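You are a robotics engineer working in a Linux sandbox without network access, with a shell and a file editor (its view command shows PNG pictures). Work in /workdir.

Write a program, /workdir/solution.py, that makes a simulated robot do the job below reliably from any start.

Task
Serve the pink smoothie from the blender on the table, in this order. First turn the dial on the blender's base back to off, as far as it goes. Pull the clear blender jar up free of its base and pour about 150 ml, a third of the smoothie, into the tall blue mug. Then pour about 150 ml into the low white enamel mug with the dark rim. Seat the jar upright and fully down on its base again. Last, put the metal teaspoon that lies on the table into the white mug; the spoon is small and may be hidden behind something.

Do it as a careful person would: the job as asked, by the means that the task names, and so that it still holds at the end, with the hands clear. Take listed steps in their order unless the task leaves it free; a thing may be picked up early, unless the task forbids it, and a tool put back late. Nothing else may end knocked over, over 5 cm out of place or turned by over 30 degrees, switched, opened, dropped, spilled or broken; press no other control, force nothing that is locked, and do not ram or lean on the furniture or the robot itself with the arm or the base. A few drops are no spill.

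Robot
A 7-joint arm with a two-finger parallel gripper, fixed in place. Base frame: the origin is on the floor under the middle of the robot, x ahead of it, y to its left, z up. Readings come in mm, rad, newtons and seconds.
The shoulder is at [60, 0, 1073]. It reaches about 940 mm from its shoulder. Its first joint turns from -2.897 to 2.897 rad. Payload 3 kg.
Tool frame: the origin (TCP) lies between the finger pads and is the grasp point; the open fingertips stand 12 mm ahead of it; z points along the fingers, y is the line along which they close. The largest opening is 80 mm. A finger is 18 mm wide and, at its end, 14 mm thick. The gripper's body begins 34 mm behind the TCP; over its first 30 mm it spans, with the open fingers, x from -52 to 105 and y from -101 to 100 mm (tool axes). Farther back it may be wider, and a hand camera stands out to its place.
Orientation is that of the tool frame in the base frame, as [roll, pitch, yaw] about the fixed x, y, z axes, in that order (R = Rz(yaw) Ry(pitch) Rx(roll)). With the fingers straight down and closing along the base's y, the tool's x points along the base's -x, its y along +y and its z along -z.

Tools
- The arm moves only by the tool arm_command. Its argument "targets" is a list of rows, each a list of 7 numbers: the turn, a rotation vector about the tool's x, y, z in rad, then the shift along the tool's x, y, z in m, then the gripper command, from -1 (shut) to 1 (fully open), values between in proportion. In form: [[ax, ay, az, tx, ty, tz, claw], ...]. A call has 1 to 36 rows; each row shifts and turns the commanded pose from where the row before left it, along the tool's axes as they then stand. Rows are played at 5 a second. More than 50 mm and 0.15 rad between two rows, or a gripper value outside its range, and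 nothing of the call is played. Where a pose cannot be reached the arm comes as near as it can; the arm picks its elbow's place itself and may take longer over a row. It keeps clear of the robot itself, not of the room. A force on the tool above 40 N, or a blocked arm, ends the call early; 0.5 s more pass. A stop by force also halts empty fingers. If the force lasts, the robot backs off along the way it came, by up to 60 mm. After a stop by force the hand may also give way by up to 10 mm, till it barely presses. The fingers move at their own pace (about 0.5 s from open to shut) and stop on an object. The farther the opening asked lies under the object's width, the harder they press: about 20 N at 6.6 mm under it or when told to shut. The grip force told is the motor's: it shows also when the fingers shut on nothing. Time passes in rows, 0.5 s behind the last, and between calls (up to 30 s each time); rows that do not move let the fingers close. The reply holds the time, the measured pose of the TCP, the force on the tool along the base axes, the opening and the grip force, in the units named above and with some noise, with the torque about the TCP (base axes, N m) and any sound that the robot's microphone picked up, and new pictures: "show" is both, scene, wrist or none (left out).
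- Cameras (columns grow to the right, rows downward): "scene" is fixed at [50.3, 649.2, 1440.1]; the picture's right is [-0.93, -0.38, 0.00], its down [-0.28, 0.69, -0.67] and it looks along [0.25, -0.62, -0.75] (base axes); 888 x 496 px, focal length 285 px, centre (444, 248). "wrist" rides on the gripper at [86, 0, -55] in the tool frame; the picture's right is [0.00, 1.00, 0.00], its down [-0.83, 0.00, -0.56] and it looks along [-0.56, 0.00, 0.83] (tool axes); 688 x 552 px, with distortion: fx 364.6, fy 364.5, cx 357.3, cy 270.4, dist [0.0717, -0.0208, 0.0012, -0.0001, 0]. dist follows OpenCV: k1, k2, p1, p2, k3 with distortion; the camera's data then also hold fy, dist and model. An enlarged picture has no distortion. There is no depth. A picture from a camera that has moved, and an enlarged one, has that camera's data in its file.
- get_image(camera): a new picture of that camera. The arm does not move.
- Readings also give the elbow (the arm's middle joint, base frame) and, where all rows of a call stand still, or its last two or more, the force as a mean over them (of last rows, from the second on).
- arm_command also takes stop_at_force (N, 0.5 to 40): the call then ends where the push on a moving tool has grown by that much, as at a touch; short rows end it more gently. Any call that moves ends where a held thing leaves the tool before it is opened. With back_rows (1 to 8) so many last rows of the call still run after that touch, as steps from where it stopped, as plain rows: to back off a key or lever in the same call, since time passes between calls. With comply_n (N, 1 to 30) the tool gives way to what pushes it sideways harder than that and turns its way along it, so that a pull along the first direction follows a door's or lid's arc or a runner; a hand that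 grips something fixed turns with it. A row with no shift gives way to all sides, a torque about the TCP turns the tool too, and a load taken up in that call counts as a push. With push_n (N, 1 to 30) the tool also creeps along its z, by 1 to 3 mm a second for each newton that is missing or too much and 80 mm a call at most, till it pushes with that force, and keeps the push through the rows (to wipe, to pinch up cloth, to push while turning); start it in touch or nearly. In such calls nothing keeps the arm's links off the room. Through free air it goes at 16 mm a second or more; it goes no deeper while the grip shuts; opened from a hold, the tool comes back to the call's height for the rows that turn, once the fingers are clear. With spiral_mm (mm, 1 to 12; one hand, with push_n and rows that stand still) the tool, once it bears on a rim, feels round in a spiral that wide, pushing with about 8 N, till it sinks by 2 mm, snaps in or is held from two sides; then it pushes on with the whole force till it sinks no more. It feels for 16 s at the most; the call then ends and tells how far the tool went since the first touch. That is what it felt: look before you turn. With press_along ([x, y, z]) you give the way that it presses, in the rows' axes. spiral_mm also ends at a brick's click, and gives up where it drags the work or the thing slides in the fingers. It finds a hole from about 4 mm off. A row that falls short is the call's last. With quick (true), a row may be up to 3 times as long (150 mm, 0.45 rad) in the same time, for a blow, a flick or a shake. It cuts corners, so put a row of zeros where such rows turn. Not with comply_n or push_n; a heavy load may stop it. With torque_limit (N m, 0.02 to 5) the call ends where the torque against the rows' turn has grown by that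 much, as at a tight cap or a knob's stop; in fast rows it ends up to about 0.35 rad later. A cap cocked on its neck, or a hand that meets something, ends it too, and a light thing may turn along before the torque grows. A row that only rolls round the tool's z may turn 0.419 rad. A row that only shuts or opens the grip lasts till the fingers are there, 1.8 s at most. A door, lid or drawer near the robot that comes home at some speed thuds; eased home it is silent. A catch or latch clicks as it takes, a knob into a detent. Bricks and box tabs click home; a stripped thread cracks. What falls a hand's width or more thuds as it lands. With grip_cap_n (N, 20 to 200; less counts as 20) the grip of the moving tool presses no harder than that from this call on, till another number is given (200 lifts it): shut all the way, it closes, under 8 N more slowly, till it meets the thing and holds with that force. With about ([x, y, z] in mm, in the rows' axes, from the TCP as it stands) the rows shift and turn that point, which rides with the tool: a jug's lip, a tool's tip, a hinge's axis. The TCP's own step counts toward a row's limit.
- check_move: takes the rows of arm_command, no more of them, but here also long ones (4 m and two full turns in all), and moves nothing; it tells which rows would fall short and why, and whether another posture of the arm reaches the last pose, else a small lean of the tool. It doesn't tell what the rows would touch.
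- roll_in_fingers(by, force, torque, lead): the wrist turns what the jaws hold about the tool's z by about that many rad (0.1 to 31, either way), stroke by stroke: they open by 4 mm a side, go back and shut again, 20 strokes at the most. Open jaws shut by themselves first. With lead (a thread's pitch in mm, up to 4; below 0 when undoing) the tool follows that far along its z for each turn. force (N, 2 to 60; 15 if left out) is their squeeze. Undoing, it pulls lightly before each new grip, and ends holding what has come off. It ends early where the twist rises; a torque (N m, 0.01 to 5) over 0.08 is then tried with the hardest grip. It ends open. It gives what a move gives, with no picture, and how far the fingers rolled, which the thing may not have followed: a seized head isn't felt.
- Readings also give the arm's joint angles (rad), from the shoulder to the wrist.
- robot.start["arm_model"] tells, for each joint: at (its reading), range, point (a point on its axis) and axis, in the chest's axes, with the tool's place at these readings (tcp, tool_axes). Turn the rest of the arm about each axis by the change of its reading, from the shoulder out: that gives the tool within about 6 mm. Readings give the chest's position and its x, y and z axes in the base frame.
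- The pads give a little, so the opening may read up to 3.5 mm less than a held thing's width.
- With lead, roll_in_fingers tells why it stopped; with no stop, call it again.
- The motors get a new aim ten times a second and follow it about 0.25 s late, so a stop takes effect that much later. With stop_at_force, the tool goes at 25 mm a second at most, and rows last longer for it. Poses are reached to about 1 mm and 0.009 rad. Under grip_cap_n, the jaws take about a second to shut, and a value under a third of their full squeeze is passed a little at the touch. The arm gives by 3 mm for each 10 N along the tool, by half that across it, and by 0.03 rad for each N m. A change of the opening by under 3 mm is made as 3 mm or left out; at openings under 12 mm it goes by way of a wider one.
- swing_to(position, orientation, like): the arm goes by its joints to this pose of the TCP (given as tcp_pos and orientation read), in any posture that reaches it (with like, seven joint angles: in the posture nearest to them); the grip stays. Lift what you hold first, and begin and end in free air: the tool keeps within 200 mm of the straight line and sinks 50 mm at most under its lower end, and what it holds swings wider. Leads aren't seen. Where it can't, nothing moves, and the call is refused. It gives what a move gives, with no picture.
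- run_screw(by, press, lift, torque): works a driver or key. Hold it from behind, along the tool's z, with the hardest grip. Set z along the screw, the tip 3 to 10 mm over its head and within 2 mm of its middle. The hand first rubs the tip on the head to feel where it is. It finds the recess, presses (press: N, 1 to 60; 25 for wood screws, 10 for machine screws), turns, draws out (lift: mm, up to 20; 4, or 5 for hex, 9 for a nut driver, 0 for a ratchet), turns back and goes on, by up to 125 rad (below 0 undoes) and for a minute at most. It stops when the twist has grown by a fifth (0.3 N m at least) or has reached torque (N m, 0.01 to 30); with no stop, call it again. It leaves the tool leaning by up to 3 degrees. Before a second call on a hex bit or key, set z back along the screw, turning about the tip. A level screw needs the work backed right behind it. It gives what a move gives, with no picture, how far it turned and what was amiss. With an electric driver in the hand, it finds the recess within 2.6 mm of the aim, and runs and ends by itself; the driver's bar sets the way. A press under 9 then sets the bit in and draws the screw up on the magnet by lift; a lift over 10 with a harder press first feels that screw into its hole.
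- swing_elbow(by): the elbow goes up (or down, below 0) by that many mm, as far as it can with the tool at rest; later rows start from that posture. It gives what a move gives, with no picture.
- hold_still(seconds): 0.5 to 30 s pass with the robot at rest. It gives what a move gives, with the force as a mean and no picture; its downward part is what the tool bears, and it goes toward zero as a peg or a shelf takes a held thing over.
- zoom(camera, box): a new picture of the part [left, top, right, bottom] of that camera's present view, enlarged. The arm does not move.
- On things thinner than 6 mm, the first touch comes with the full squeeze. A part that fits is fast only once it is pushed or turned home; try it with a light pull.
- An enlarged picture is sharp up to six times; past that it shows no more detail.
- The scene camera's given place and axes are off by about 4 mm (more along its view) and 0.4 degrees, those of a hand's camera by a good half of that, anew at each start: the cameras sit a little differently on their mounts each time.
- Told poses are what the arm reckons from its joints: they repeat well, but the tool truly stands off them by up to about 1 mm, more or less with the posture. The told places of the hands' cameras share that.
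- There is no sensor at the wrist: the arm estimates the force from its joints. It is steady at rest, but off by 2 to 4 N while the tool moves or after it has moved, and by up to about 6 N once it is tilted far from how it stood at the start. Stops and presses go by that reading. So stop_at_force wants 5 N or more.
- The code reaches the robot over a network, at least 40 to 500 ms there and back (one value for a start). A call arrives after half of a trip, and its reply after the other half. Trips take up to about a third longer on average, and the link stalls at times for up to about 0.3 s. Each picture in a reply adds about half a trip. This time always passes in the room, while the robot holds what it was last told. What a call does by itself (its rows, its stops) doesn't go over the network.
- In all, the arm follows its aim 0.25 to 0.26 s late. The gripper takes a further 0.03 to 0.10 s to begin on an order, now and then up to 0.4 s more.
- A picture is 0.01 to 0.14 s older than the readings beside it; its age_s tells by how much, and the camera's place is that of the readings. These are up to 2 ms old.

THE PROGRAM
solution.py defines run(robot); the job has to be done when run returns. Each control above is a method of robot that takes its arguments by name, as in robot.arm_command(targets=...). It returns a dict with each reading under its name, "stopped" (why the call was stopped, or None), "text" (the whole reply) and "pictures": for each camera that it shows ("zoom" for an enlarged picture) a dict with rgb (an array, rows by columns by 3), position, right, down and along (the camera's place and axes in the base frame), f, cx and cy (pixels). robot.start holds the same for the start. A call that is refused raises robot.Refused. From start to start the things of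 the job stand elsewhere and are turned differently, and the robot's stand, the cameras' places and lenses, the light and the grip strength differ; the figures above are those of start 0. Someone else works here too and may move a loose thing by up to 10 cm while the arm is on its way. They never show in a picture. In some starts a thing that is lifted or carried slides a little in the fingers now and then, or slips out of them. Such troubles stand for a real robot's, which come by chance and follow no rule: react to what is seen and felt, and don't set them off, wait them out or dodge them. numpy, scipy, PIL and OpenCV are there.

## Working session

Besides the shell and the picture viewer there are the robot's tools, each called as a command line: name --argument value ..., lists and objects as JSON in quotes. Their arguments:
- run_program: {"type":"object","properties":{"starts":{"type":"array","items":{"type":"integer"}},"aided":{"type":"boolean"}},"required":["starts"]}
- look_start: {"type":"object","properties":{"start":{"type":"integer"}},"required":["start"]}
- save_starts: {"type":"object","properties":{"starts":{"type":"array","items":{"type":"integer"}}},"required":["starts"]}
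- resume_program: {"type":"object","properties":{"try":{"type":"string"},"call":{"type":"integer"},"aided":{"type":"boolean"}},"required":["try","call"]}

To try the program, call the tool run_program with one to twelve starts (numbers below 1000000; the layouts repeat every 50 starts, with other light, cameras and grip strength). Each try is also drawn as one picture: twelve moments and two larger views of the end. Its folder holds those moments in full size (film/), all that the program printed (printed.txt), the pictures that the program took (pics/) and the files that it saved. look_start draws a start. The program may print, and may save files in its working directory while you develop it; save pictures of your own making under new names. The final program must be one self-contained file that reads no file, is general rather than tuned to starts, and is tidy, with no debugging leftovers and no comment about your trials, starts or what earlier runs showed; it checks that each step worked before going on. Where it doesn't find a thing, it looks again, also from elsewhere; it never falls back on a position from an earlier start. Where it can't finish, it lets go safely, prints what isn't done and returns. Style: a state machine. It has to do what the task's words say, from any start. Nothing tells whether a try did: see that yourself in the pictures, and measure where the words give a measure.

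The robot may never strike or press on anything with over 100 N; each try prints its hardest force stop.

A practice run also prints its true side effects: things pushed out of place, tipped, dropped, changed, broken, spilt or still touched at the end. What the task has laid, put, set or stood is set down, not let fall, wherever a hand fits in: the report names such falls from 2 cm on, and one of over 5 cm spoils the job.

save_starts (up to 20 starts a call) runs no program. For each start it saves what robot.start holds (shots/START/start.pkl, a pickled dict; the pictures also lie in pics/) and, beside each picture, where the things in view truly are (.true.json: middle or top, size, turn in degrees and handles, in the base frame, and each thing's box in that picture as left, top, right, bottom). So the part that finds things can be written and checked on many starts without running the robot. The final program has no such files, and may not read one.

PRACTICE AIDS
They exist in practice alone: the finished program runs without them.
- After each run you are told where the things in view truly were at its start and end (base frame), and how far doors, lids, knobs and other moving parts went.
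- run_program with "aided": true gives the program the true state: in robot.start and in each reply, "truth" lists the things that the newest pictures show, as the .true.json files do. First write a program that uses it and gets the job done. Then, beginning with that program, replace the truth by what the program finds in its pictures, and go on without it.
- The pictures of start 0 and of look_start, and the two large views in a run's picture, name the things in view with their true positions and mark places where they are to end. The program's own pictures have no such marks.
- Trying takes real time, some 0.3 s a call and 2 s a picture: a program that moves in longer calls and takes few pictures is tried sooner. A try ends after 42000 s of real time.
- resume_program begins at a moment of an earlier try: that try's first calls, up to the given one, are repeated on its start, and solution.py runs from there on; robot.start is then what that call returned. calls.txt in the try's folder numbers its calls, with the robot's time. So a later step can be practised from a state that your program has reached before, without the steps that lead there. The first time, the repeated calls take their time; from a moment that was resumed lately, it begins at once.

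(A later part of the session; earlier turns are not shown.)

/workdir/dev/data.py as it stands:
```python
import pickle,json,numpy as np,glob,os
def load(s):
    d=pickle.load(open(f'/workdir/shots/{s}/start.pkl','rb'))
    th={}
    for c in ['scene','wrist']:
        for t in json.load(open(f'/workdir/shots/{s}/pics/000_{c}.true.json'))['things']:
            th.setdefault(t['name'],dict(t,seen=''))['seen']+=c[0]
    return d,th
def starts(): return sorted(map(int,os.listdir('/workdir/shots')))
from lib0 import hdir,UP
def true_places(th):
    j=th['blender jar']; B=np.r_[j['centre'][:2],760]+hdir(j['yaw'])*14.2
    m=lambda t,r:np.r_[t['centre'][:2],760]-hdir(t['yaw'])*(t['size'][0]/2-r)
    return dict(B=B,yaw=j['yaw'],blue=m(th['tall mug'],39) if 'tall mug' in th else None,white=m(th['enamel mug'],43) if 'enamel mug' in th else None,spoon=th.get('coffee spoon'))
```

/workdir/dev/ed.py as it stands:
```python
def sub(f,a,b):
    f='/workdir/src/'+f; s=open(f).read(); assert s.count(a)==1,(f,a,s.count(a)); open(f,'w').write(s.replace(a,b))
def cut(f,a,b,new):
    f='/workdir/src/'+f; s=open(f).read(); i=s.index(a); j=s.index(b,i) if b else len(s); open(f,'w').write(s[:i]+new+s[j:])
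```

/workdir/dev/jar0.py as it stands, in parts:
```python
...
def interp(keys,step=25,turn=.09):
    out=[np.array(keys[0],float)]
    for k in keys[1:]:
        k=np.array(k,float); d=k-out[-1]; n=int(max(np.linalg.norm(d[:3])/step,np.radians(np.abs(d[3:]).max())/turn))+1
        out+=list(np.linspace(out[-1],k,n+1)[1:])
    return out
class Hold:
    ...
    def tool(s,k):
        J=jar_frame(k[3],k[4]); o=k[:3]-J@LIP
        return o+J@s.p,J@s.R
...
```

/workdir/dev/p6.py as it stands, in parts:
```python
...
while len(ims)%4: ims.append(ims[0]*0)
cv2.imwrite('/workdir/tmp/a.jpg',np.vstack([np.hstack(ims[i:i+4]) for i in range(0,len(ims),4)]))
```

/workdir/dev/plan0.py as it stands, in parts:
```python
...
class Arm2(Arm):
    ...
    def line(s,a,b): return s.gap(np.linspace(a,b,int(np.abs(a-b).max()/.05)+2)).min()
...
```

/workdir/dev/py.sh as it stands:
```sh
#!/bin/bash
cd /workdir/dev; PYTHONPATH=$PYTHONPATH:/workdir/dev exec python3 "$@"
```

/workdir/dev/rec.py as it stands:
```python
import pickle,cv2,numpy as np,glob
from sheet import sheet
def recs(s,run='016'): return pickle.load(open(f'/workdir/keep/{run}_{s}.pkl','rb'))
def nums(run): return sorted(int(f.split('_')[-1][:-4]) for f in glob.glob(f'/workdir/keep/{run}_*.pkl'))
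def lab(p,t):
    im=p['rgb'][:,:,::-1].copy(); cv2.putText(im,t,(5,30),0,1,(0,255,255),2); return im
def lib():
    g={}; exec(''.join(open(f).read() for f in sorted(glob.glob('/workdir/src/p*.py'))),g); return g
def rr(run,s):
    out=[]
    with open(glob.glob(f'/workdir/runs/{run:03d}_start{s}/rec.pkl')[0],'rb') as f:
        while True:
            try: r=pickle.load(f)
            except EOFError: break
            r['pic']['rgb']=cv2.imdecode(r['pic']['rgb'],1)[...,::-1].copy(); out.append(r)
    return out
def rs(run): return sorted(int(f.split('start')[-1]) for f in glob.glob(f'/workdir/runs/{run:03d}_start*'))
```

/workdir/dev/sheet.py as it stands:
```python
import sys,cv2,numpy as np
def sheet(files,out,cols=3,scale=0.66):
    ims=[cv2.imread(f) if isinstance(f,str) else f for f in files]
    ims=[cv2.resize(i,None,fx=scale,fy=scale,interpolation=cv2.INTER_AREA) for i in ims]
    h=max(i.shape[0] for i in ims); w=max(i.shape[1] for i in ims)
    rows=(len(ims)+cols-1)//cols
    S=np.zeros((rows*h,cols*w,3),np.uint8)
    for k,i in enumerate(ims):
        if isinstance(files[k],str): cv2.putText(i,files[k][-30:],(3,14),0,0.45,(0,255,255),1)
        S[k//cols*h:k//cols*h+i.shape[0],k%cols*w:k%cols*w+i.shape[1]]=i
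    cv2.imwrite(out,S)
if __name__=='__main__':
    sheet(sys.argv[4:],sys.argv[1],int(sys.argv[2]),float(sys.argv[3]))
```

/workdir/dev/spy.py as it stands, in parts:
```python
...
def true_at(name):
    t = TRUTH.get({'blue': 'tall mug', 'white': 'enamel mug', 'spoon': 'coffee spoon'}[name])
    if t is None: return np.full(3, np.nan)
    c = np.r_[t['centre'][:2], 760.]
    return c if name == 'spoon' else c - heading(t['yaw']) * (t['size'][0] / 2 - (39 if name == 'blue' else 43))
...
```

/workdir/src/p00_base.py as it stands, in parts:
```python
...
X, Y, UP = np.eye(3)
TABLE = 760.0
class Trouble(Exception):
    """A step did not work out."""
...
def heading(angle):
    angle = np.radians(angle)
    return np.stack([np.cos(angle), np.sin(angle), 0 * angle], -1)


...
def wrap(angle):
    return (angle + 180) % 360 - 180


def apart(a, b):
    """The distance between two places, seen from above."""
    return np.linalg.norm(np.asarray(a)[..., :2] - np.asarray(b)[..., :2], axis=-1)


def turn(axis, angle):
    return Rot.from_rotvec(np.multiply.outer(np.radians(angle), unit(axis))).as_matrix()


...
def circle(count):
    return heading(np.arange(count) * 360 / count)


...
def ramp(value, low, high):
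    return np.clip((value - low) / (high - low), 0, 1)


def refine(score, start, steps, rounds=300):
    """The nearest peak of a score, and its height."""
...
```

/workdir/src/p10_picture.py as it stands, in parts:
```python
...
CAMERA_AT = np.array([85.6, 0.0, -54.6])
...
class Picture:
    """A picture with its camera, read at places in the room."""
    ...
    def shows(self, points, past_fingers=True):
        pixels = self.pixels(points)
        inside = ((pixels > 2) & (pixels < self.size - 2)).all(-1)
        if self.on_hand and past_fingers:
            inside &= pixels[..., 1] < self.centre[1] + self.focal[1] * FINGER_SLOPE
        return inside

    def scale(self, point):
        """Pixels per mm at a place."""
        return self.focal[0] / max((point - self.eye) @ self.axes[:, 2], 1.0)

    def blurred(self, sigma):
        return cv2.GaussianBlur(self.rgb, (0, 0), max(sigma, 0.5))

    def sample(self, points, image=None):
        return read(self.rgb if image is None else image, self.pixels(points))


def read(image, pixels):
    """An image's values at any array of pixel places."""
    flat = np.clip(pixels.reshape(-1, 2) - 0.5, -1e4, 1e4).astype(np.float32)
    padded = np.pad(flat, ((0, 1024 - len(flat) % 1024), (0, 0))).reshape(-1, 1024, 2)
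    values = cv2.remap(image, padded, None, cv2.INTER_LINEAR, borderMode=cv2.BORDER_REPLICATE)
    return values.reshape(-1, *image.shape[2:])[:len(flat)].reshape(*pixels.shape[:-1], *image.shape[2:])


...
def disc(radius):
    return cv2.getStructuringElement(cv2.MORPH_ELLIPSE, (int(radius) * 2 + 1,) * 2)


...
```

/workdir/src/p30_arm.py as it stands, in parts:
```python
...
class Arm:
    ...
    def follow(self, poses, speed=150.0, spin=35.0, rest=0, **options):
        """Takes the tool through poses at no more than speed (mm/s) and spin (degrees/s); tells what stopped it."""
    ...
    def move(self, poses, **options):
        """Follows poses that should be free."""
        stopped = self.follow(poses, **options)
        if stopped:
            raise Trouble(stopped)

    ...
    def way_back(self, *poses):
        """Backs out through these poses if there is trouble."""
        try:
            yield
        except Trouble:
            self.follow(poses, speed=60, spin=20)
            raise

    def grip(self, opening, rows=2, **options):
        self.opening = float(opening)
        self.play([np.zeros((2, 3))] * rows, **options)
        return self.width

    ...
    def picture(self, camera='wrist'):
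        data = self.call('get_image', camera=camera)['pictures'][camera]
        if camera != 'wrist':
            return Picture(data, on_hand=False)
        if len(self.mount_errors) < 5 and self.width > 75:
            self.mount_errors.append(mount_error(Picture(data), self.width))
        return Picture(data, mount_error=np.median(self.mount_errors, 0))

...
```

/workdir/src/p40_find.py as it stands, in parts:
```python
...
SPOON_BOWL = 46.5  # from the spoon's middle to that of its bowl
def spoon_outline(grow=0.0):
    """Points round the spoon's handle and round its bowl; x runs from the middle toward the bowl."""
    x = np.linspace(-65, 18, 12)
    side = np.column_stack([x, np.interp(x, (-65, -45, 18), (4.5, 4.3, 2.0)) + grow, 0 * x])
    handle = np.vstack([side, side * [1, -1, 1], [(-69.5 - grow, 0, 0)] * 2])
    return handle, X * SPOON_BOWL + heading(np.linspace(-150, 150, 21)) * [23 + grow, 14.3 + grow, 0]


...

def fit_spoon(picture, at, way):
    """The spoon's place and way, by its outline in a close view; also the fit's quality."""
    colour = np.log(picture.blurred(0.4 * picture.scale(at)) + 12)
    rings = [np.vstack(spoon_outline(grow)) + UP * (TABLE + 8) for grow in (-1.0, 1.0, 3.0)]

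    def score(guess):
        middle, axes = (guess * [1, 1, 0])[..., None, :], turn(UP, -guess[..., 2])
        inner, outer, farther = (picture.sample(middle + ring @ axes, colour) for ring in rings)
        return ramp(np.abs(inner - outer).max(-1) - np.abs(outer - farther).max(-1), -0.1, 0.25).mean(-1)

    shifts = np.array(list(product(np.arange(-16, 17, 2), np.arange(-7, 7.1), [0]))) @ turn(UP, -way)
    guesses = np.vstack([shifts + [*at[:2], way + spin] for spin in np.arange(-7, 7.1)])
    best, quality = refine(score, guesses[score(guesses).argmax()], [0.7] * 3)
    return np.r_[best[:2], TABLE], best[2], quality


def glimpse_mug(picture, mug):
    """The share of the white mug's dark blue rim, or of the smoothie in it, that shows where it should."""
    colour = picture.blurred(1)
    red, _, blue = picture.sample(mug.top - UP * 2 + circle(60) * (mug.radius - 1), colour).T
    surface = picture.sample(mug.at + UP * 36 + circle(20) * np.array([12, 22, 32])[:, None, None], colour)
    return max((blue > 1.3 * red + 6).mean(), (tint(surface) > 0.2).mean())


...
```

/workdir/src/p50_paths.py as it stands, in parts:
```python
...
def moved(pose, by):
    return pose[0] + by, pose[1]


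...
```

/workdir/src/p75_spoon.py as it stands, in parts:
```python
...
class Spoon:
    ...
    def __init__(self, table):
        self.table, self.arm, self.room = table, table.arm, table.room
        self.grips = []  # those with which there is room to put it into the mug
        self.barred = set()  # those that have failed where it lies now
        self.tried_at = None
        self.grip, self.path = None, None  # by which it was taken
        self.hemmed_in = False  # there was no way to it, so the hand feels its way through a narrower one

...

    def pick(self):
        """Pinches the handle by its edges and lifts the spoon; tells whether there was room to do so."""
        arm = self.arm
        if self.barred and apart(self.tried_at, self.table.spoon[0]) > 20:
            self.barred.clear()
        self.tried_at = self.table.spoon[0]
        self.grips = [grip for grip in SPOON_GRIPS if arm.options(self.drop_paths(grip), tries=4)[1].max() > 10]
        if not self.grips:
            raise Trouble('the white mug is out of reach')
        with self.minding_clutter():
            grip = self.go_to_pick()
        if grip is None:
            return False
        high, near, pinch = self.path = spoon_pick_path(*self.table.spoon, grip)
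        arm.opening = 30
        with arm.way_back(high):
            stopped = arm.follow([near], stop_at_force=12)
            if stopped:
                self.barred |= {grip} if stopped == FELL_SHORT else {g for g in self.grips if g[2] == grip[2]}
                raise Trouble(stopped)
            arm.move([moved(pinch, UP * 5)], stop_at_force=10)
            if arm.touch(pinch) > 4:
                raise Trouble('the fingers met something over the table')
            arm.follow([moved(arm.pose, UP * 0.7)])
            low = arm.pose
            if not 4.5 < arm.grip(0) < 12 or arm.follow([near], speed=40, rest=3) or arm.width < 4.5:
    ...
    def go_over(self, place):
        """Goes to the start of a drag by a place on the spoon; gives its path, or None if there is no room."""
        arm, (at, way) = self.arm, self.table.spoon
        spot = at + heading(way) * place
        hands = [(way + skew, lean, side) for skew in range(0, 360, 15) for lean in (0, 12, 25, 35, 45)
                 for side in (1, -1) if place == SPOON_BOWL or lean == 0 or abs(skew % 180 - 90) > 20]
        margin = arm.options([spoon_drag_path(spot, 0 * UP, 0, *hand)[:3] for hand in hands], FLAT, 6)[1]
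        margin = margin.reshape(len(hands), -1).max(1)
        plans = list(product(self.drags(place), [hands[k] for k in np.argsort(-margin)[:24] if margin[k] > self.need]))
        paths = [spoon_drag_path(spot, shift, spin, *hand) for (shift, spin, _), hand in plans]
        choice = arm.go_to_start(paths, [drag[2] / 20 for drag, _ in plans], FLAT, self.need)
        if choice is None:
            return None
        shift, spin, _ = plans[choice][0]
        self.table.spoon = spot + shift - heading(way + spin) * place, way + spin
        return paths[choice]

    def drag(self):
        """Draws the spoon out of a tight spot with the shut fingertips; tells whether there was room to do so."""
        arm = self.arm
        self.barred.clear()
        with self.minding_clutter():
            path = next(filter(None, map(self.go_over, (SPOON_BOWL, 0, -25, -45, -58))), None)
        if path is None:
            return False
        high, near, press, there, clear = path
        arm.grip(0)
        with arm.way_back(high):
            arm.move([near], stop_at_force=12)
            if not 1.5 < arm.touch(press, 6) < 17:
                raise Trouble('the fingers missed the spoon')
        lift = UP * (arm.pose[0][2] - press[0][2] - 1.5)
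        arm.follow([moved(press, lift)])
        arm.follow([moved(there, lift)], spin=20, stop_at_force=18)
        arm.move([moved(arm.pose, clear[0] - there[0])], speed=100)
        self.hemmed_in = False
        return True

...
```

```bash
cd /workdir; cat dev/fake.py | head -30; cat > dev/h28.py <<'E'
from rec import *
import sys
G=lib(); globals().update(G); np.set_printoptions(suppress=True,precision=2,linewidth=200)
D=[]
for s in rs(35):
    for r in rr(35,s):
        if r['tag']: r['s']=s; D.append(r)
pickle.dump(D,open('/workdir/tmp/glance.pkl','wb')); print(len(D))
ims=[]
for r in D:
    if r['tag'][1]: continue
    p=Picture(r['pic'],mount_error=r['mount']); at,way=r['spoon']
    x,y=np.meshgrid(np.arange(-100,100,1.),np.arange(-50,50,1.)); pl=at+np.dstack([x,y,0*x+5])@turn(UP,-way)
    im=(p.sample(pl)*p.shows(pl,False)[...,None]).astype(np.uint8)[...,::-1].copy()
    for q in np.vstack(spoon_outline(0)): cv2.circle(im,(int(q[0]+100),int(q[1]+50)),0,(0,0,255),1)
    t=r['truth'].get('coffee spoon'); e=apart(t['centre'],at) if t else -1
    cv2.putText(im,f"{r['s']%100}#{r['n']} {r['tag'][0]} {e:.0f}",(2,10),0,0.35,(0,255,255),1); ims.append(im)
while len(ims)%8: ims.append(ims[0]*0)
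cv2.imwrite('/workdir/tmp/a.jpg',np.vstack([np.hstack(ims[i:i+8]) for i in range(0,len(ims),8)]))
E
dev/py.sh h28.py
```

```text
from rec import *
from data import *
import time
globals().update(lib())
np.set_printoptions(suppress=True,precision=1,linewidth=200)
class Fake:
    class Refused(Exception): pass
    def __init__(s,d): s.start=d
def world(s):
    d,th=load(s); L=true_places(th)
    if L['blue'] is None or L['white'] is None or L['spoon'] is None: return None
    room=Room(); a=Arm(Fake(d),room); B=L['B']; yaw=L['yaw']
    room.put('blender',*[(B+heading(yaw+45+k)*50,48,0,62) for k in (0,90,180,270)],(B,83,0,85),(B,72,0,108),(B,65,0,156),(B+heading(yaw-90)*86,20,40,82)); room.put('jar',(B,66,135,300),(B,75,300,358),(B+heading(yaw+150)*90,25,180,340)); room.clear_ground('blender',B,95)
    room.clear_ground('dial',B+heading(yaw-90)*150,110); room.clear_ground('handle',B+heading(yaw+150)*400,300)
    blue=Mug('blue',125,39,34.3,5,10,L['blue'],th['tall mug']['yaw']); white=Mug('white',80,43,39,3,12.6,L['white'],th['enamel mug']['yaw'])
    for m in (blue,white): put(room,m)
    return a,room,B,yaw,blue,white,L['spoon']
def put(room,m):
    room.put(m.name,(m.at,m.radius+1,0,m.height),(m.at+heading(m.handle)*58,20,0,m.height-10)); room.clear_ground(m.name,m.at,90)
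180
```

View /workdir/tmp/a.jpg

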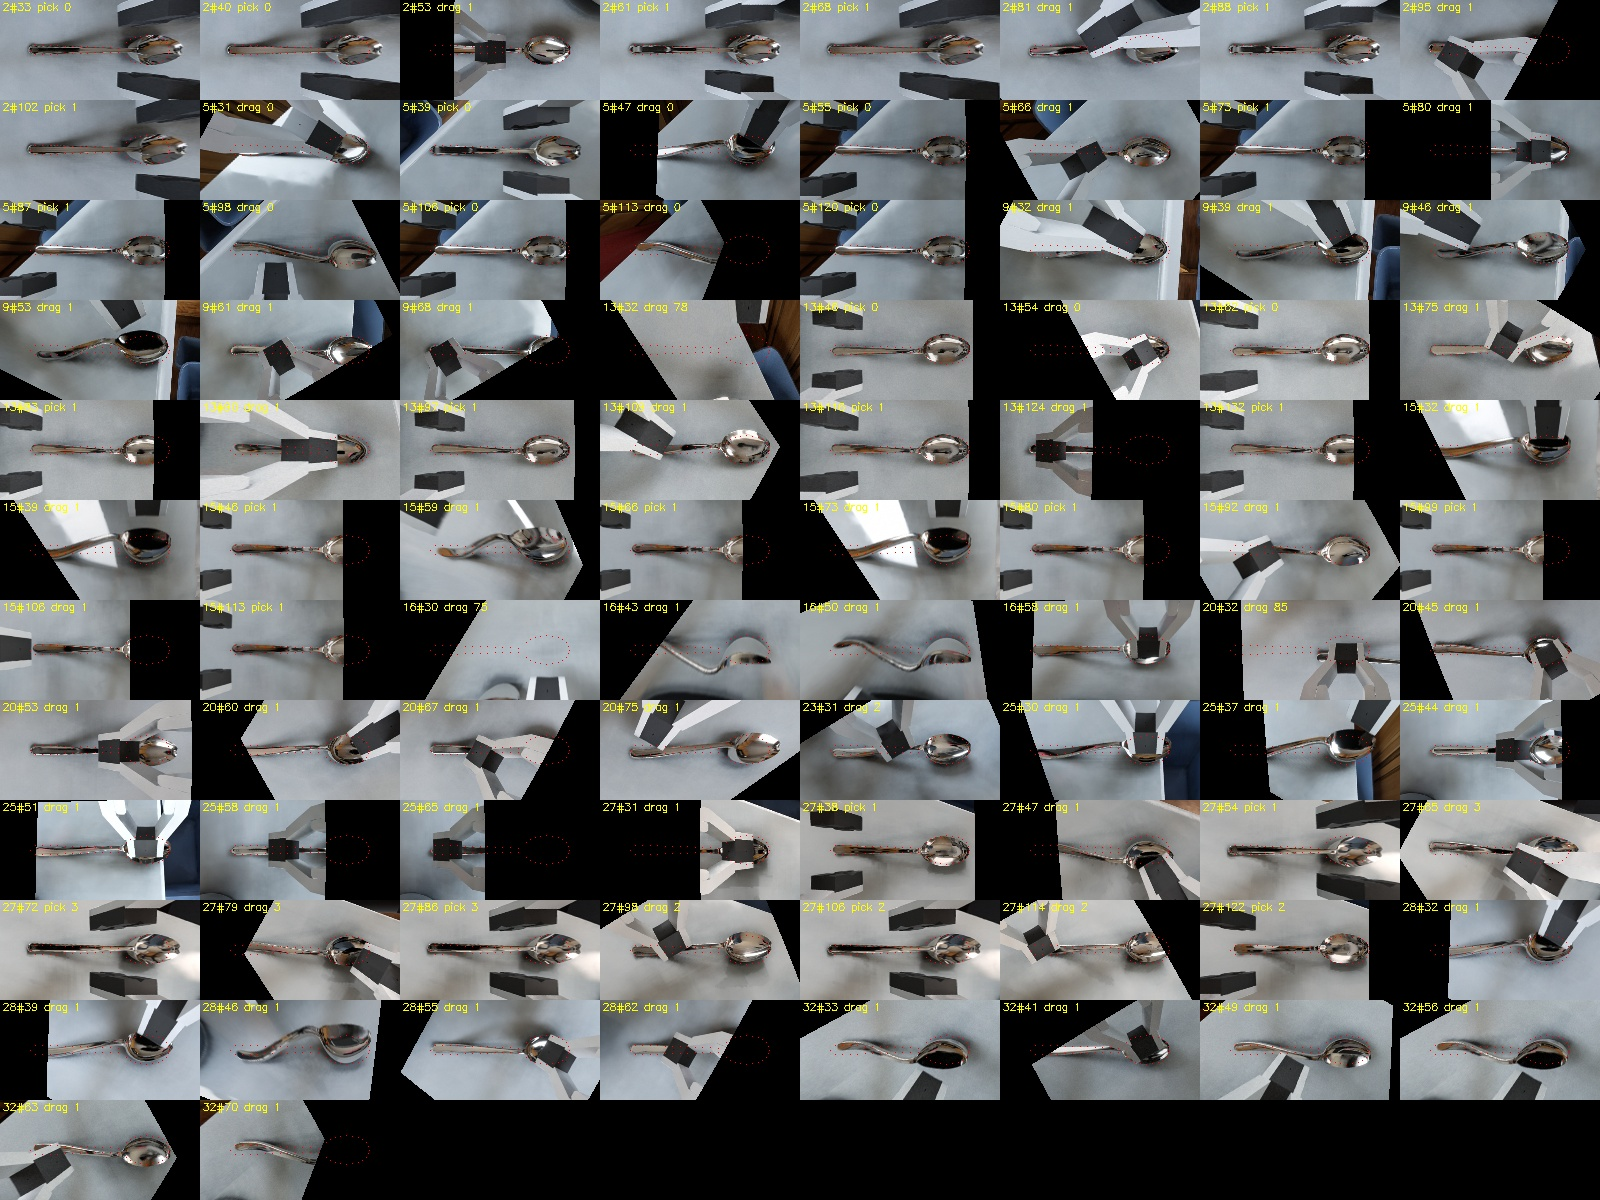

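```bash
cd /workdir; cat src/p20_kin.py | sed -n 1,40p; cat > dev/h29.py <<'E'
from rec import *
G=lib(); globals().update(G); np.set_printoptions(suppress=True,precision=2,linewidth=200)
D=pickle.load(open('/workdir/tmp/glance.pkl','rb'))
S=[]
for r in D:
    t=r['truth'].get('coffee spoon'); at,way=r['spoon']
    if not t or apart(t['centre'],at)>5: continue
    p=Picture(r['pic'],mount_error=r['mount'])
    S.append((p,np.log(p.blurred(0.4*p.scale(at))+12),np.r_[t['centre'][:2],760],way,r))
def hidden(p,pts,w):
    at,f=p.tool; q=(pts-at)@f; e=(p.eye-at)@f
    ray=q-e; s=(9-e[0])/ray[...,0]; hit=e+ray*s[...,None]
    return (s<1)&(s>0)&(hit[...,2]<16)&(np.abs(hit[...,1])>w/2-4)
XS=np.array([-69,-50,-30,-10,5,18,24,46,69])
def total(z):
    tot=0
    for p,c,at,way,r in S:
        rings=[np.vstack(spoon_outline(g)) for g in (-1.,1.,3.)]
        x=np.vstack(spoon_outline(0))[:,0]
        P=[at+(q+UP*np.interp(x,XS,z)[:,None])@turn(UP,-way) for q in rings]
        i,o,f=(p.sample(q,c) for q in P)
        tot+=(ramp(np.abs(i-o).max(-1)-np.abs(o-f).max(-1),-0.1,0.25)*p.shows(P[1],False)*~hidden(p,P[1],r['width'])).mean()
    return tot/len(S)
z=np.full(9,8.)
for it in range(3):
    for k in range(9):
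        c=np.arange(0,18,1.) if it==0 else z[k]+np.arange(-2,2.1,.5)
        v=[total(np.where(np.arange(9)==k,h,z)) for h in c]; z[k]=c[np.argmax(v)]
    print(z,max(v),flush=True)
E
time dev/py.sh h29.py
```

```text
# ---------------------------------------------------------------- the arm and the room it moves in

HAND_SKIN = np.array(
    [(0, y, -57, 23) for y in range(-84, 85, 21)] + [(0, y, -84, 28) for y in range(-78, 79, 26)]
    + [(0, 0, -140, 52), (0, -70, -122, 32), (0, 70, -122, 32), (-40, 0, -65, 25), (95, 0, -67, 22),
       (60, 0, -85, 12), (0, -15, -22, 15), (0, 15, -22, 15)], float)
WRIST_SKIN = np.array([(0, 0, -190, 54), (0, 0, -250, 54)], float)


class Kinematics:
    """The arm's joints and a skin of spheres, for many postures at once."""

    def __init__(self, start):
        model = start['arm_model']
        chest, axes = np.array(start['chest position']), np.array(start['chest axes'])
        self.home = np.array(model['at'])
        self.low, self.high = np.array(model['range']).T
        self.points = chest + np.array(model['point']) @ axes
        self.axes = np.array([unit(a) for a in np.array(model['axis']) @ axes])
        self.tcp = np.array(start['tcp_pos'])
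        self.tool = Rot.from_euler('xyz', start['orientation']).as_matrix()
        self.cross = np.cross(np.eye(3)[None], self.axes[:, None, :])
        self.shoulder = self.points[1]
        elbow, wrist = self.points[3], self.points[5]
        upper, hinge, fore, side = self.axes[2:6]
        skin = [(2, self.shoulder + upper * s, 62) for s in (130, 200, 270)]
        skin += [(3, elbow + hinge * s, 60) for s in (-55, 0, 55)]
        skin += [(4, wrist - fore * back + side * out, r) for back, out, r in (
            (300, 0, 62), (230, 0, 60), (180, 45, 52), (130, 80, 42), (80, 90, 44), (0, 78, 56), (0, 35, 56))]
        skin += [(5, wrist - side * 5, 54)]
        for link, balls in ((5, WRIST_SKIN), (6, HAND_SKIN)):
            skin += [(link, self.tcp + self.tool @ ball[:3], ball[3]) for ball in balls]
        self.link = np.array([s[0] for s in skin])
        self.hand = self.link == 6
        self.skin = np.array([s[1] for s in skin])
        self.radii = np.array([s[2] for s in skin], float)

    def links(self, q):
        turn, shift = np.tile(np.eye(3), (len(q), 1, 1)), np.zeros((len(q), 3))
        turns, shifts = [], []
[ 3.  2.  4. 10. 11. 13. 11.  9. 10.] 0.46749318
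[ 3.   2.   3.5  9.5 11.  13.  10.5  9.  10. ] 0.47006056
[ 3.   2.   3.5  9.5 11.  13.  10.5  9.  10. ] 0.47006056
real	0m32.107s
user	0m30.132s
sys	0m1.669s
```

```bash
cd /workdir; cat > dev/h30.py <<'E'
from rec import *
G=lib(); globals().update(G); np.set_printoptions(suppress=True,precision=2,linewidth=200)
D=pickle.load(open('/workdir/tmp/glance.pkl','rb'))
def hidden(p,pts,w):
    at,f=p.tool; q=(pts-at)@f; e=(p.eye-at)@f
    ray=q-e; s=(9-e[0])/ray[...,0]; hit=e+ray*s[...,None]
    return (s<1)&(s>0)&(hit[...,2]<16)&(np.abs(hit[...,1])>w/2-4)
def raised(q): return q+UP*np.interp(q[:,:1],(-50,-30,-10,18,30),(2.5,4,9.5,13,9.5))
def glimpse(p,c,at,way,w):
    rings=[raised(np.vstack(spoon_outline(g))) for g in (-1.,1.,3.)]
    g=np.array(list(product((-3,0,3),np.arange(-3,3.1,.75),np.arange(-3,3.1,1))))
    mid=(at+(g*[1,1,0])@turn(UP,-way))[:,None]; ax=turn(UP,-way-g[:,2])
    i,o,f=(p.sample(mid+r@ax,c) for r in rings)
    v=ramp(np.abs(i-o).max(-1)-np.abs(o-f).max(-1),-0.1,0.25)
    P=at+rings[1]@turn(UP,-way); seen=p.shows(P,False)&~hidden(p,P,w)
    part=np.arange(len(P))<26
    return ((v*seen).sum(1)/max(seen.sum(),1)).max(), np.minimum(*[((v*(seen&m)).sum(1)+2)/((seen&m).sum()+2) for m in (part,~part)]).max(), seen[:26].mean(),seen[26:].mean()
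def glimpse2(p,c,at,way,w):
    busy=c
    x=np.linspace(-62,14,20); line=raised(np.c_[x,0*x,0*x]); 
    bowl=spoon_outline(-3)[1]; bowl=raised(bowl)
    out=[]
    for pts in (line[:10],line[10:],bowl[:7],bowl[7:14],bowl[14:]):
        P=at+pts@turn(UP,-way); seen=p.shows(P,False)&~hidden(p,P,w)
        out.append(((p.sample(P,busy)*seen).sum()+1.5)/(seen.sum()+1.5))
    return min(out)
rng=np.random.default_rng(0); R=[]
for r in D:
    t=r['truth'].get('coffee spoon'); at,way=r['spoon']; moved_=not t or apart(t['centre'],at)>5
    p=Picture(r['pic'],mount_error=r['mount']); c=np.log(p.blurred(0.4*p.scale(at))+12)
    k=disc(3*p.scale(at)); busy=ramp(cv2.morphologyEx(c,cv2.MORPH_GRADIENT,k).max(-1),0.2,0.5).astype(np.float32)
    a=glimpse(p,c,at,way,r['width']); b=glimpse2(p,busy,at,way,r['width'])
    neg=[]
    for j in range(0 if moved_ else 12):
        sh=heading(way+rng.choice([0,180])+rng.normal()*8)*rng.uniform(35,100); w2=way+rng.normal()*6
        n=glimpse(p,c,at+sh,w2,r['width']); 
        if n[2]+n[3]>0.9: neg.append((*n[:2],glimpse2(p,busy,at+sh,w2,r['width'])))
    R.append((r['tag'][0]=='pick',r['tag'][1],moved_,*a,b,*(np.max(neg,0) if neg else (0,0,0))))
    if moved_: print(r['s'],r['n'],np.array(R[-1]))
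R=np.array(R,float)
for pick in (1,0):
  for up in (0,25):
    m=(R[:,0]==pick)&(R[:,1]==up)&(R[:,2]==0)
    print(pick,up,m.sum(),'pos',*[np.percentile(R[m,k],[0,5,25,50]) for k in (3,4,7)],'neg',*[np.percentile(R[m,k],[50,90,100]) for k in (8,9,10)],'seen',np.percentile(R[m,5],[0,10,50]),np.percentile(R[m,6],[0,10,50]))
E
time dev/py.sh h30.py
```

```text
5013 30 [ 0.   25.    1.    0.33  0.35  1.    1.    0.13  0.    0.    0.  ]
5013 32 [0.   0.   1.   0.44 0.37 0.77 0.62 0.13 0.   0.   0.  ]
5016 28 [ 0.   25.    1.    0.29  0.35  0.88  1.    0.13  0.    0.    0.  ]
5016 30 [0.   0.   1.   0.29 0.37 0.69 0.62 0.13 0.   0.   0.  ]
5020 30 [ 0.   25.    1.    0.35  0.49  0.    0.33  0.23  0.    0.    0.  ]
5020 32 [0.   0.   1.   1.   1.   0.   0.14 1.   0.   0.   0.  ]
1 0 29 pos [0.7  0.74 0.77 0.79] [0.68 0.69 0.75 0.8 ] [0.23 0.44 0.81 0.89] neg [0.53 0.67 0.69] [0.53 0.65 0.7 ] [0.4  0.95 1.  ] seen [1. 1. 1.] [0.38 0.38 0.86]
1 25 29 pos [0.72 0.75 0.77 0.79] [0.72 0.73 0.75 0.77] [0.55 0.69 0.83 0.88] neg [0.49 0.63 0.7 ] [0.51 0.66 0.72] [0.31 0.93 1.  ] seen [1. 1. 1.] [0.38 0.38 0.95]
0 0 58 pos [0.   0.48 0.73 0.83] [0.46 0.65 0.75 0.84] [0.41 0.52 0.88 1.  ] neg [0.47 0.56 0.72] [0.51 0.58 0.75] [0.29 0.6  0.99] seen [0.   0.   0.37] [0.   0.   0.33]
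0 25 58 pos [0.   0.66 0.74 0.8 ] [0.63 0.65 0.73 0.81] [0.42 0.57 0.72 0.9 ] neg [0.48 0.56 0.62] [0.5  0.57 0.65] [0.28 0.59 0.93] seen [0.   0.   0.79] [0. 0. 1.]
real	0m19.550s
user	0m18.862s
sys	0m0.460s
```

```bash
cd /workdir; cat > dev/h31.py <<'E'
from rec import *
G=lib(); globals().update(G); np.set_printoptions(suppress=True,precision=2,linewidth=200)
D=pickle.load(open('/workdir/tmp/glance.pkl','rb'))
def hidden(p,pts,w):
    at,f=p.tool; q=(pts-at)@f; e=(p.eye-at)@f
    ray=q-e; s=(9-e[0])/ray[...,0]; hit=e+ray*s[...,None]
    return (s<1)&(s>0)&(hit[...,2]<16)&(np.abs(hit[...,1])>w/2-4)
def raised(q): return q+UP*np.interp(q[:,:1],(-50,-30,-10,18,30),(2.5,4,9.5,13,9.5))
X0=np.vstack(spoon_outline(0))[:,0]
def glimpse(p,c,at,way,w):
    rings=[raised(np.vstack(spoon_outline(g))) for g in (-1.,1.,3.)]
    g=np.array(list(product((-3,0,3),np.arange(-3,3.1,.75),np.arange(-3,3.1,1))))
    mid=(at+(g*[1,1,0])@turn(UP,-way))[:,None]; ax=turn(UP,-way-g[:,2])
    i,o,f=(p.sample(mid+r@ax,c) for r in rings)
    P=at+rings[1]@turn(UP,-way); seen=p.shows(P,False)&~hidden(p,P,w)
    d=np.abs(i-o).max(-1)-np.abs(o-f).max(-1); out=[]
    for lo,hi in ((-0.1,0.25),(0.03,0.2),(0.05,0.12)):
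        v=ramp(d,lo,hi)
        out.append(((v*seen).sum(1)/max(seen.sum(),1)).max())
        out.append(np.min([((v*(seen&m)).sum(1)+1)/((seen&m).sum()+1) for m in (X0<-30,(X0>=-30)&(X0<20),X0>=20)],0).max())
    return np.array(out),seen.mean()
rng=np.random.default_rng(0); Pos=[];Neg=[]
for r in D:
    t=r['truth'].get('coffee spoon'); at,way=r['spoon']; moved_=not t or apart(t['centre'],at)>5
    p=Picture(r['pic'],mount_error=r['mount']); c=np.log(p.blurred(0.4*p.scale(at))+12)
    a,seen=glimpse(p,c,at,way,r['width'])
    if moved_: print(r['s'],r['n'],a,seen); continue
    if seen<0.6: continue
    Pos.append([r['tag'][1],r['tag'][0]=='pick',*a])
    for j in range(12):
        sh=heading(way+rng.choice([0,180])+rng.normal()*6)*rng.uniform(35,100); w2=way+rng.normal()*5
        n,seen=glimpse(p,c,at+sh,w2,r['width']); 
        if seen>0.6: Neg.append([r['tag'][1],r['tag'][0]=='pick',*n])
Pos,Neg=np.array(Pos),np.array(Neg)
for up in (0,25):
  for pick in (1,0):
    a,b=(A[(A[:,0]==up)&(A[:,1]==pick)] for A in (Pos,Neg)); print(up,pick,len(a),len(b))
    for k in range(2,8): print('  ',k,np.percentile(a[:,k],[0,5,25,50]),np.percentile(b[:,k],[50,90,99,100]))
E
time dev/py.sh h31.py
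```

```text
5013 30 [0.33 0.34 0.07 0.07 0.08 0.07] 1.0
5013 32 [0.44 0.35 0.23 0.07 0.24 0.07] 0.7021276595744681
5016 28 [0.29 0.33 0.   0.05 0.   0.05] 0.9361702127659575
5016 30 [0.29 0.34 0.   0.07 0.   0.07] 0.6595744680851063
5020 30 [0.35 0.43 0.05 0.17 0.08 0.19] 0.14893617021276595
5020 32 [1. 1. 1. 1. 1. 1.] 0.06382978723404255
0 1 29 243
   2 [0.7  0.74 0.77 0.79] [0.43 0.53 0.67 0.69]
   3 [0.62 0.66 0.71 0.74] [0.39 0.47 0.53 0.57]
   4 [0.66 0.71 0.73 0.77] [0.23 0.4  0.58 0.59]
   5 [0.52 0.59 0.66 0.71] [0.14 0.29 0.41 0.5 ]
   6 [0.72 0.74 0.78 0.8 ] [0.25 0.42 0.6  0.62]
   7 [0.54 0.62 0.69 0.73] [0.15 0.32 0.46 0.5 ]
0 0 12 20
   2 [0.46 0.47 0.65 0.69] [0.41 0.5  0.56 0.58]
   3 [0.43 0.45 0.61 0.65] [0.4  0.44 0.51 0.53]
   4 [0.26 0.3  0.57 0.63] [0.22 0.33 0.43 0.45]
   5 [0.24 0.28 0.53 0.55] [0.17 0.26 0.38 0.4 ]
   6 [0.33 0.35 0.63 0.68] [0.24 0.35 0.51 0.53]
   7 [0.3  0.34 0.57 0.59] [0.19 0.29 0.45 0.48]
25 1 29 241
   2 [0.72 0.75 0.77 0.79] [0.43 0.52 0.6  0.65]
   3 [0.64 0.66 0.69 0.74] [0.38 0.45 0.56 0.63]
   4 [0.68 0.69 0.72 0.75] [0.23 0.36 0.47 0.57]
   5 [0.55 0.6  0.67 0.69] [0.14 0.27 0.43 0.52]
   6 [0.72 0.73 0.76 0.79] [0.25 0.39 0.51 0.58]
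   7 [0.61 0.65 0.69 0.72] [0.15 0.31 0.48 0.53]
25 0 30 155
   2 [0.65 0.67 0.71 0.76] [0.44 0.51 0.56 0.59]
   3 [0.59 0.61 0.64 0.7 ] [0.4  0.48 0.54 0.56]
   4 [0.55 0.57 0.66 0.71] [0.25 0.37 0.44 0.46]
   5 [0.47 0.5  0.56 0.63] [0.17 0.31 0.37 0.38]
   6 [0.6  0.62 0.71 0.77] [0.28 0.4  0.47 0.49]
   7 [0.49 0.52 0.61 0.67] [0.17 0.32 0.37 0.42]
real	0m6.235s
user	0m5.857s
sys	0m0.394s
```

```bash
cd /workdir; dev/py.sh - <<'E'
from ed import *
cut('p40_find.py','def fit_spoon(','def glimpse_mug(','''def spoon_edges(picture, near):
    """A function that tells, for guesses of the spoon's x, y and way, how sharp an edge shows at each point of it."""
    colour = np.log(picture.blurred(0.4 * picture.scale(near)) + 12)
    rings = [np.vstack(spoon_outline(grow)) + UP * TABLE for grow in (-1.0, 1.0, 3.0)]

    def edges(guess):
        middle, axes = (guess * [1, 1, 0])[..., None, :], turn(UP, -guess[..., 2])
        inner, outer, farther = (picture.sample(middle + ring @ axes, colour) for ring in rings)
        return np.abs(inner - outer).max(-1) - np.abs(outer - farther).max(-1)

    return edges


def spoon_guesses(at, way, along, across, spins):
    return np.array(list(product(along, across, spins))) @ turn(UP, -way) + [*at[:2], way]


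def fit_spoon(picture, at, way):
    """The spoon's place and way, by its outline in a close view; also the fit's quality."""
    edges = spoon_edges(picture, at)

    def score(guess):
        return ramp(edges(guess), -0.1, 0.25).mean(-1)

    guesses = spoon_guesses(at, way, range(-16, 17, 2), range(-7, 8), range(-7, 8))
    best, quality = refine(score, guesses[score(guesses).argmax()], [0.7] * 3)
    return np.r_[best[:2], TABLE], best[2], quality


def glimpse_spoon(picture, at, way, opening):
    """The share of the spoon's outline that shows where it should, in a view from just over it."""
    outline = at + np.vstack(spoon_outline()) @ turn(UP, -way)
    seen = picture.shows(outline, past_fingers=False) & ~picture.behind_fingers(outline, opening)
    edges = spoon_edges(picture, at)(spoon_guesses(at, way, (-3, 0, 3), np.linspace(-3, 3, 9), range(-3, 4)))
    return (ramp(edges, 0.05, 0.12) * seen).sum(1).max() / max(seen.sum(), 10)


''')
sub('p40_find.py','''    return handle, X * SPOON_BOWL + heading(np.linspace(-150, 150, 21)) * [23 + grow, 14.3 + grow, 0]
''','''    bowl = X * SPOON_BOWL + heading(np.linspace(-150, 150, 21)) * [23 + grow, 14.3 + grow, 0]
    return [part + UP * np.interp(part[:, :1], (-50, -30, -10, 18, 30), (2.5, 4, 9.5, 13, 9.5))
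            for part in (handle, bowl)]
''')
sub('p40_find.py','round its bowl; x runs from the middle toward the bowl."""','round its bowl, as it lies; x runs from the middle toward the bowl."""')
sub('p10_picture.py','''    def scale(self, point):''','''    def behind_fingers(self, points, opening):
        x, y, z = np.moveaxis((points - self.eye) @ self.tool[1], -1, 0)
        share = (9 - CAMERA_AT[0]) / np.minimum(x, -1)  # of the way to each point, where it passes the fingers
        return (share < 1) & (CAMERA_AT[2] + share * z < 16) & (np.abs(share * y) > opening / 2 - 4)

    def scale(self, point):''')
E
cat > dev/h32.py <<'E'
from rec import *
G=lib(); globals().update(G); np.set_printoptions(suppress=True,precision=2,linewidth=200)
O={}; exec(''.join(open(f).read() for f in sorted(glob.glob('/workdir/keep/src_031/p*.py'))),O)
out=[]
for run in (35,30,29):
  for s in rs(run):
    R=rr(run,s)
    for k,r in enumerate(R):
        if 'look_at_spoon' in r['who'][:3] and 'close_up' in r['who'][:2] and k and 'close_up' in R[k-1]['who'][:2] and 'look_at_spoon' in R[k-1]['who'][:3]:
            t=r['truth'].get('coffee spoon')
            if not t or t['centre'][2]>770: continue
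            p=Picture(r['pic'],mount_error=r['mount']); c=np.r_[t['centre'][:2],760]
            if not p.shows(c[None],False)[0]: continue
            w=t['yaw']
            a=fit_spoon(p,c+[2,2,0],w+2); b=O['fit_spoon'](p,c+[2,2,0],w+2)
            out.append([*((a[0]-c)@turn(UP,w))[:2],wrap(a[1]-w),a[2],*((b[0]-c)@turn(UP,w))[:2],wrap(b[1]-w),b[2]])
out=np.array(out); print(len(out)); print(np.percentile(out,[0,5,25,50,75,95,100],axis=0))
D=pickle.load(open('/workdir/tmp/glance.pkl','rb'))
print(np.sort([glimpse_spoon(Picture(r['pic'],mount_error=r['mount']),*r['spoon'],r['width']) for r in D if r['tag'][:2]==('pick',25)]))
print(np.sort([glimpse_spoon(Picture(r['pic'],mount_error=r['mount']),*r['spoon'],r['width']) for r in D if r['tag'][:2]==('drag',25)]))
E
time dev/py.sh h32.py
```

```text
230
[[-8.47 -2.31 -5.16  0.4  -6.51 -2.77 -5.48  0.39]
 [-2.57 -1.54 -1.36  0.63 -2.27 -1.5  -1.39  0.63]
 [-1.02 -0.48 -0.42  0.76 -0.45 -0.5  -0.47  0.77]
 [-0.57  0.2  -0.14  0.81  0.04  0.18 -0.09  0.81]
 [ 0.34  0.78  0.48  0.84  0.77  0.77  0.55  0.84]
 [ 1.01  1.71  1.49  0.87  1.81  1.72  1.4   0.88]
 [ 2.95  6.44  4.31  0.95  3.65  8.63  7.16  0.94]]
[0.72 0.72 0.74 0.75 0.75 0.75 0.75 0.76 0.76 0.77 0.77 0.77 0.78 0.79 0.79 0.8  0.81 0.81 0.82 0.83 0.85 0.85 0.85 0.87 0.87 0.87 0.89 0.92 0.96]
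[0.   0.   0.08 0.08 0.1  0.38 0.6  0.6  0.6  0.64 0.65 0.68 0.68 0.69 0.7  0.71 0.72 0.73 0.73 0.75 0.75 0.75 0.76 0.76 0.77 0.77 0.77 0.78 0.79 0.79 0.8  0.8  0.81 0.81 0.81 0.81 0.81 0.82 0.82
 0.84 0.84 0.85 0.85 0.85 0.86 0.86 0.86 0.86 0.86 0.87 0.87 0.88 0.89 0.89 0.89 0.89 0.9  0.9  0.92 0.92 0.95]
real	0m43.877s
user	0m41.109s
sys	0m2.086s
```

```bash
cd /workdir; dev/py.sh - <<'E'
from ed import *
sub('p75_spoon.py','''        self.tried_at = None
''','''        self.tried_at = None
        self.missed_at = np.zeros(3)  # where it did not show from close by; if it is found there again, that misled
''')
sub('p75_spoon.py','''    def pick(self):''','''    def approach(self, near):
        """Comes down with open fingers, and makes sure that the spoon is still there; tells what stopped the hand."""
        arm, (at, way) = self.arm, self.table.spoon
        arm.opening = 30
        stopped = arm.follow([moved(near, UP * 25)], stop_at_force=12)
        if not stopped and apart(at, self.missed_at) > 8 and glimpse_spoon(arm.picture(), at, way, arm.width) < 0.55:
            self.missed_at = at
            raise Trouble('the spoon is no longer there')
        return stopped

    def pick(self):''')
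sub('p75_spoon.py','''        arm.opening = 30
        with arm.way_back(high):
            stopped = arm.follow([near], stop_at_force=12)
''','''        with arm.way_back(high):
            stopped = self.approach(near) or arm.follow([near], stop_at_force=12)
''')
sub('p75_spoon.py','''        """Goes to the start of a drag by a place on the spoon; gives its path, or None if there is no room."""''',
'''        """Goes to the start of a drag by a place on the spoon; gives its path and its goal, or None."""''')
sub('p75_spoon.py','''        self.table.spoon = spot + shift - heading(way + spin) * place, way + spin
        return paths[choice]
''','''        return paths[choice], (spot + shift - heading(way + spin) * place, way + spin)
''')
sub('p75_spoon.py','''            path = next(filter(None, map(self.go_over, (SPOON_BOWL, 0, -25, -45, -58))), None)
        if path is None:
            return False
        high, near, press, there, clear = path
        arm.grip(0)
        with arm.way_back(high):
            arm.move([near], stop_at_force=12)
''','''            plan = next(filter(None, map(self.go_over, (SPOON_BOWL, 0, -25, -45, -58))), None)
        if plan is None:
            return False
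        (high, near, press, there, clear), goal = plan
        with arm.way_back(high):
            if self.approach(near):
                raise Trouble('the hand was stopped over the spoon')
            arm.grip(0)
            arm.move([near], stop_at_force=12)
''')
sub('p75_spoon.py','''        arm.follow([moved(press, lift)])
''','''        self.table.spoon = goal
        arm.follow([moved(press, lift)])
''')
E
sed -i "s/^trace(Spoon, 'go_over'.*/trace(Spoon, 'go_over', lambda s, r, place: (place, r and r[0][3][0] - r[0][2][0], r and r[1], r and np.degrees(np.arccos(-r[0][2][1][2, 2]))))/" dev/spy.py
cat >> dev/spy.py <<'E'
_gs = glimpse_spoon
def glimpse_spoon(*a):
    r = _gs(*a); print('   > glimpse_spoon %.2f' % r); return r
E
cat dev/h25.py; dev/py.sh h25.py
```

```text
import re,glob,numpy as np
from fake import *
def nums(l): return [float(x) for x in re.findall(r'-?\d+\.?\d*(?:e-?\d+)?',l.replace('float64',''))]
for f in sorted(glob.glob('/workdir/runs/031_start*/log.txt')):
    L=open(f).read().split('\n'); seq=[]; meas={m:int(v) for m,v in re.findall(r"measure_serving \('(\w+)', 'reckoned \d+', 'measured', (\d+)",'\n'.join(L))}
    for i,l in enumerate(L):
        if '> check_hold' in l and 'tip' in L[i-1]:
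            v=nums(l.split('{')[0]); tot=propped_lean(v[0],v[1])+v[2]; seq.append((v[10],tot,v[0],v[1],v[3]))
        if '> tip' in l:
            m=l.split("'")[1]; v=nums(l); last=v[2]
            print(f[-12:-8],'%5s last %.1f'%(m,last),' | '.join('%+.1f L%.1f d%+.1f'%(s[0]-last,s[1],s[3]) for s in seq),' reck %.0f meas %s'%(v[-1],meas.get(m))); seq=[]
3003  blue last 74.6 -8.5 L49.2 d-1.0 | -1.5 L49.2 d-0.1 | +0.5 L49.5 d-1.0  reck 169 meas 179
3003 white last 79.3 -9.1 L49.5 d-1.7 | -1.3 L49.6 d-0.5 | +0.1 L49.6 d-0.5  reck 153 meas 159
3007  blue last 74.6 -8.2 L51.8 d+0.3 | -2.0 L51.4 d-0.5 | -0.2 L51.4 d-0.4  reck 143 meas 157
3007 white last 78.4 -8.8 L51.5 d-0.6 | -1.6 L51.5 d-0.0 | +0.1 L51.4 d-0.2  reck 155 meas 149
3015  blue last 74.9 -8.1 L50.4 d+0.0 | -0.9 L50.7 d-0.2 | -0.9 L49.9 d-0.1 | +0.4 L50.2 d+0.0  reck 166 meas 181
3015 white last 79.5 -8.9 L50.8 d+0.4 | -1.7 L50.2 d-0.0 | +0.1 L50.4 d-0.7  reck 152 meas 148
4005  blue last 74.6 -8.3 L48.5 d-0.5 | -1.7 L48.4 d-0.5 | +0.3 L48.7 d-2.6  reck 162 meas 144
4005 white last 79.0 -9.2 L48.6 d+0.3 | -1.4 L48.6 d-0.3 | -3.3 L45.3 d-0.6 | -0.1 L45.2 d-0.6  reck 148 meas 168
4008  blue last 74.5 -8.0 L50.5 d-0.7 | -1.7 L50.4 d-0.4 | +0.0 L50.5 d-1.0  reck 151 meas 150
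4008 white last 78.5 -9.1 L50.7 d-0.9 | -1.2 L50.8 d-1.4 | +0.1 L50.8 d-0.9  reck 154 meas 149
4016  blue last 74.6 -9.1 L49.5 d-0.6 | -0.8 L49.9 d-1.8 | -0.1 L50.1 d-2.3  reck 146 meas 141
4016 white last 78.5 -8.8 L49.7 d-1.5 | -1.4 L49.7 d-0.9 | -0.1 L49.8 d-1.0  reck 145 meas 148
4018  blue last 74.4 -8.1 L51.3 d-0.1 | -1.9 L51.0 d-0.1 | +0.4 L51.1 d-0.1  reck 167 meas 164
4018 white last 78.9 -9.1 L51.2 d-0.1 | -1.3 L51.3 d-0.1 | +0.0 L51.3 d-0.4  reck 147 meas 142
4020  blue last 74.5 -8.3 L50.9 d-0.3 | -1.7 L50.7 d-0.3 | +0.1 L50.7 d-0.3  reck 154 meas 152
4020 white last 78.6 -9.0 L50.7 d+0.8 | -1.2 L51.0 d+0.2 | +0.1 L51.0 d-0.1  reck 152 meas 149
4021  blue last 74.4 -8.1 L50.1 d-0.4 | -1.5 L50.0 d+0.3 | -0.2 L50.0 d+0.1  reck 142 meas 128
4021 white last 78.1 -9.0 L49.7 d-0.1 | -1.6 L49.8 d+0.3 | +0.6 L50.0 d-0.3  reck 170 meas 162
4026  blue last 74.2 -8.7 L51.1 d-0.7 | -1.2 L50.9 d-0.2 | +0.0 L51.1 d-0.4  reck 149 meas 141
4026 white last 78.1 -8.9 L51.1 d-1.6 | -1.9 L50.7 d-1.3 | +0.3 L51.2 d-1.5  reck 161 meas 158
4027  blue last 74.3 -8.8 L50.9 d-0.7 | -1.7 L50.9 d-1.1 | -0.3 L50.9 d-1.1  reck 138 meas 128
4027 white last 77.9 -8.6 L51.1 d-1.5 | -1.5 L51.0 d-0.7 | +0.0 L50.9 d-0.7  reck 150 meas 148
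4033  blue last 74.4 -8.1 L50.2 d-0.4 | -1.7 L49.9 d-0.8 | +0.2 L49.8 d-0.3  reck 153 meas 155
4033 white last 78.4 -8.6 L50.0 d-0.5 | -1.2 L50.2 d-0.7 | +0.1 L50.2 d-0.7  reck 153 meas 141
```

```bash
cd /workdir; python3 -c "
import numpy as np
R=np.load('tmp/lev.npy'); np.set_printoptions(precision=1,suppress=True,linewidth=150); print(R); print(R.mean(0),R.std(0))
for k in (0,1,3): print(k,(R[:,6]-R[:,k]).mean(),(R[:,6]-R[:,k]).std(),(R[:,7]-R[:,k]).mean(),(R[:,7]-R[:,k]).std())
"
```

```text
[[ 438.9  430.7  442.2  451.6  463.1   -2.1  440.1  445.7]
 [ 460.9  466.3  969.6  462.1 1041.1    0.5  465.7  465.7]
 [ 458.4  457.9  461.   454.7  456.8    0.4  456.3  456.6]
 [ 455.5  452.6  453.7  455.8  456.8   -0.3  448.2  457.8]
 [ 448.5  441.1  448.5  447.4  455.8   -0.7  456.4  455.1]
 [ 436.1  443.2  440.1  453.7  452.6   -1.2  453.2  450.6]
 [ 443.9  447.4  446.4  452.6  452.6   -0.6  433.4  450.8]
 [ 466.3  454.7  973.   456.8  975.3   -0.2  455.1  461.8]
 [ 455.2  447.4  451.6  453.7  457.9   -0.6  447.2  447.6]
 [ 462.3  454.7  458.9  455.8  458.9   -0.   455.4  453.6]
 [ 455.3  447.4  450.5  451.6  454.7   -0.5  462.5  454.6]
 [ 453.   464.2  967.3  462.1  965.     0.2  463.1  467.7]
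 [ 455.7  451.6  997.2  455.8 1001.8   -0.4  469.4  464.1]
 [ 441.8  446.4  448.5  456.8  460.    -1.1  457.1  452.9]
 [ 453.4  446.4  450.5  448.5  451.6   -0.2  436.2  456.8]
 [ 458.9  447.4 1037.6  455.8 1041.1   -0.8  458.5  453.7]
 [ 453.1  447.4 1041.1  451.6 1041.1   -0.5  449.5  450.4]
 [ 463.   451.6 1007.5  455.8 1011.    -0.4  460.2  454.1]
 [ 458.   446.4  968.4  452.6  977.6   -0.7  456.4  452.4]
 [ 462.9  443.2  450.5  447.4  455.8   -0.5  448.1  441.4]
 [ 470.5  465.2  468.4  456.8  461.     0.8  461.1  460.4]
 [ 468.   450.5 1041.1  453.7 1041.1   -0.3  459.7  454.6]
 [ 462.7  468.4 1041.1  457.9 1041.1    1.1  463.5  454.1]]
[455.8 451.  691.9 454.4 698.9  -0.4 454.6 454.9] [  8.9   8.7 274.9   3.7 276.8   0.7   9.    6.1]
0 -1.1361342679655506 9.387228960369939 -0.8453846528401082 9.079726845229247
1 3.6568139662718657 8.201123140473015 3.947563581397308 6.323055083628982
3 0.2518861909683704 7.487565485784501 0.5426358060938128 4.449055412501368
```

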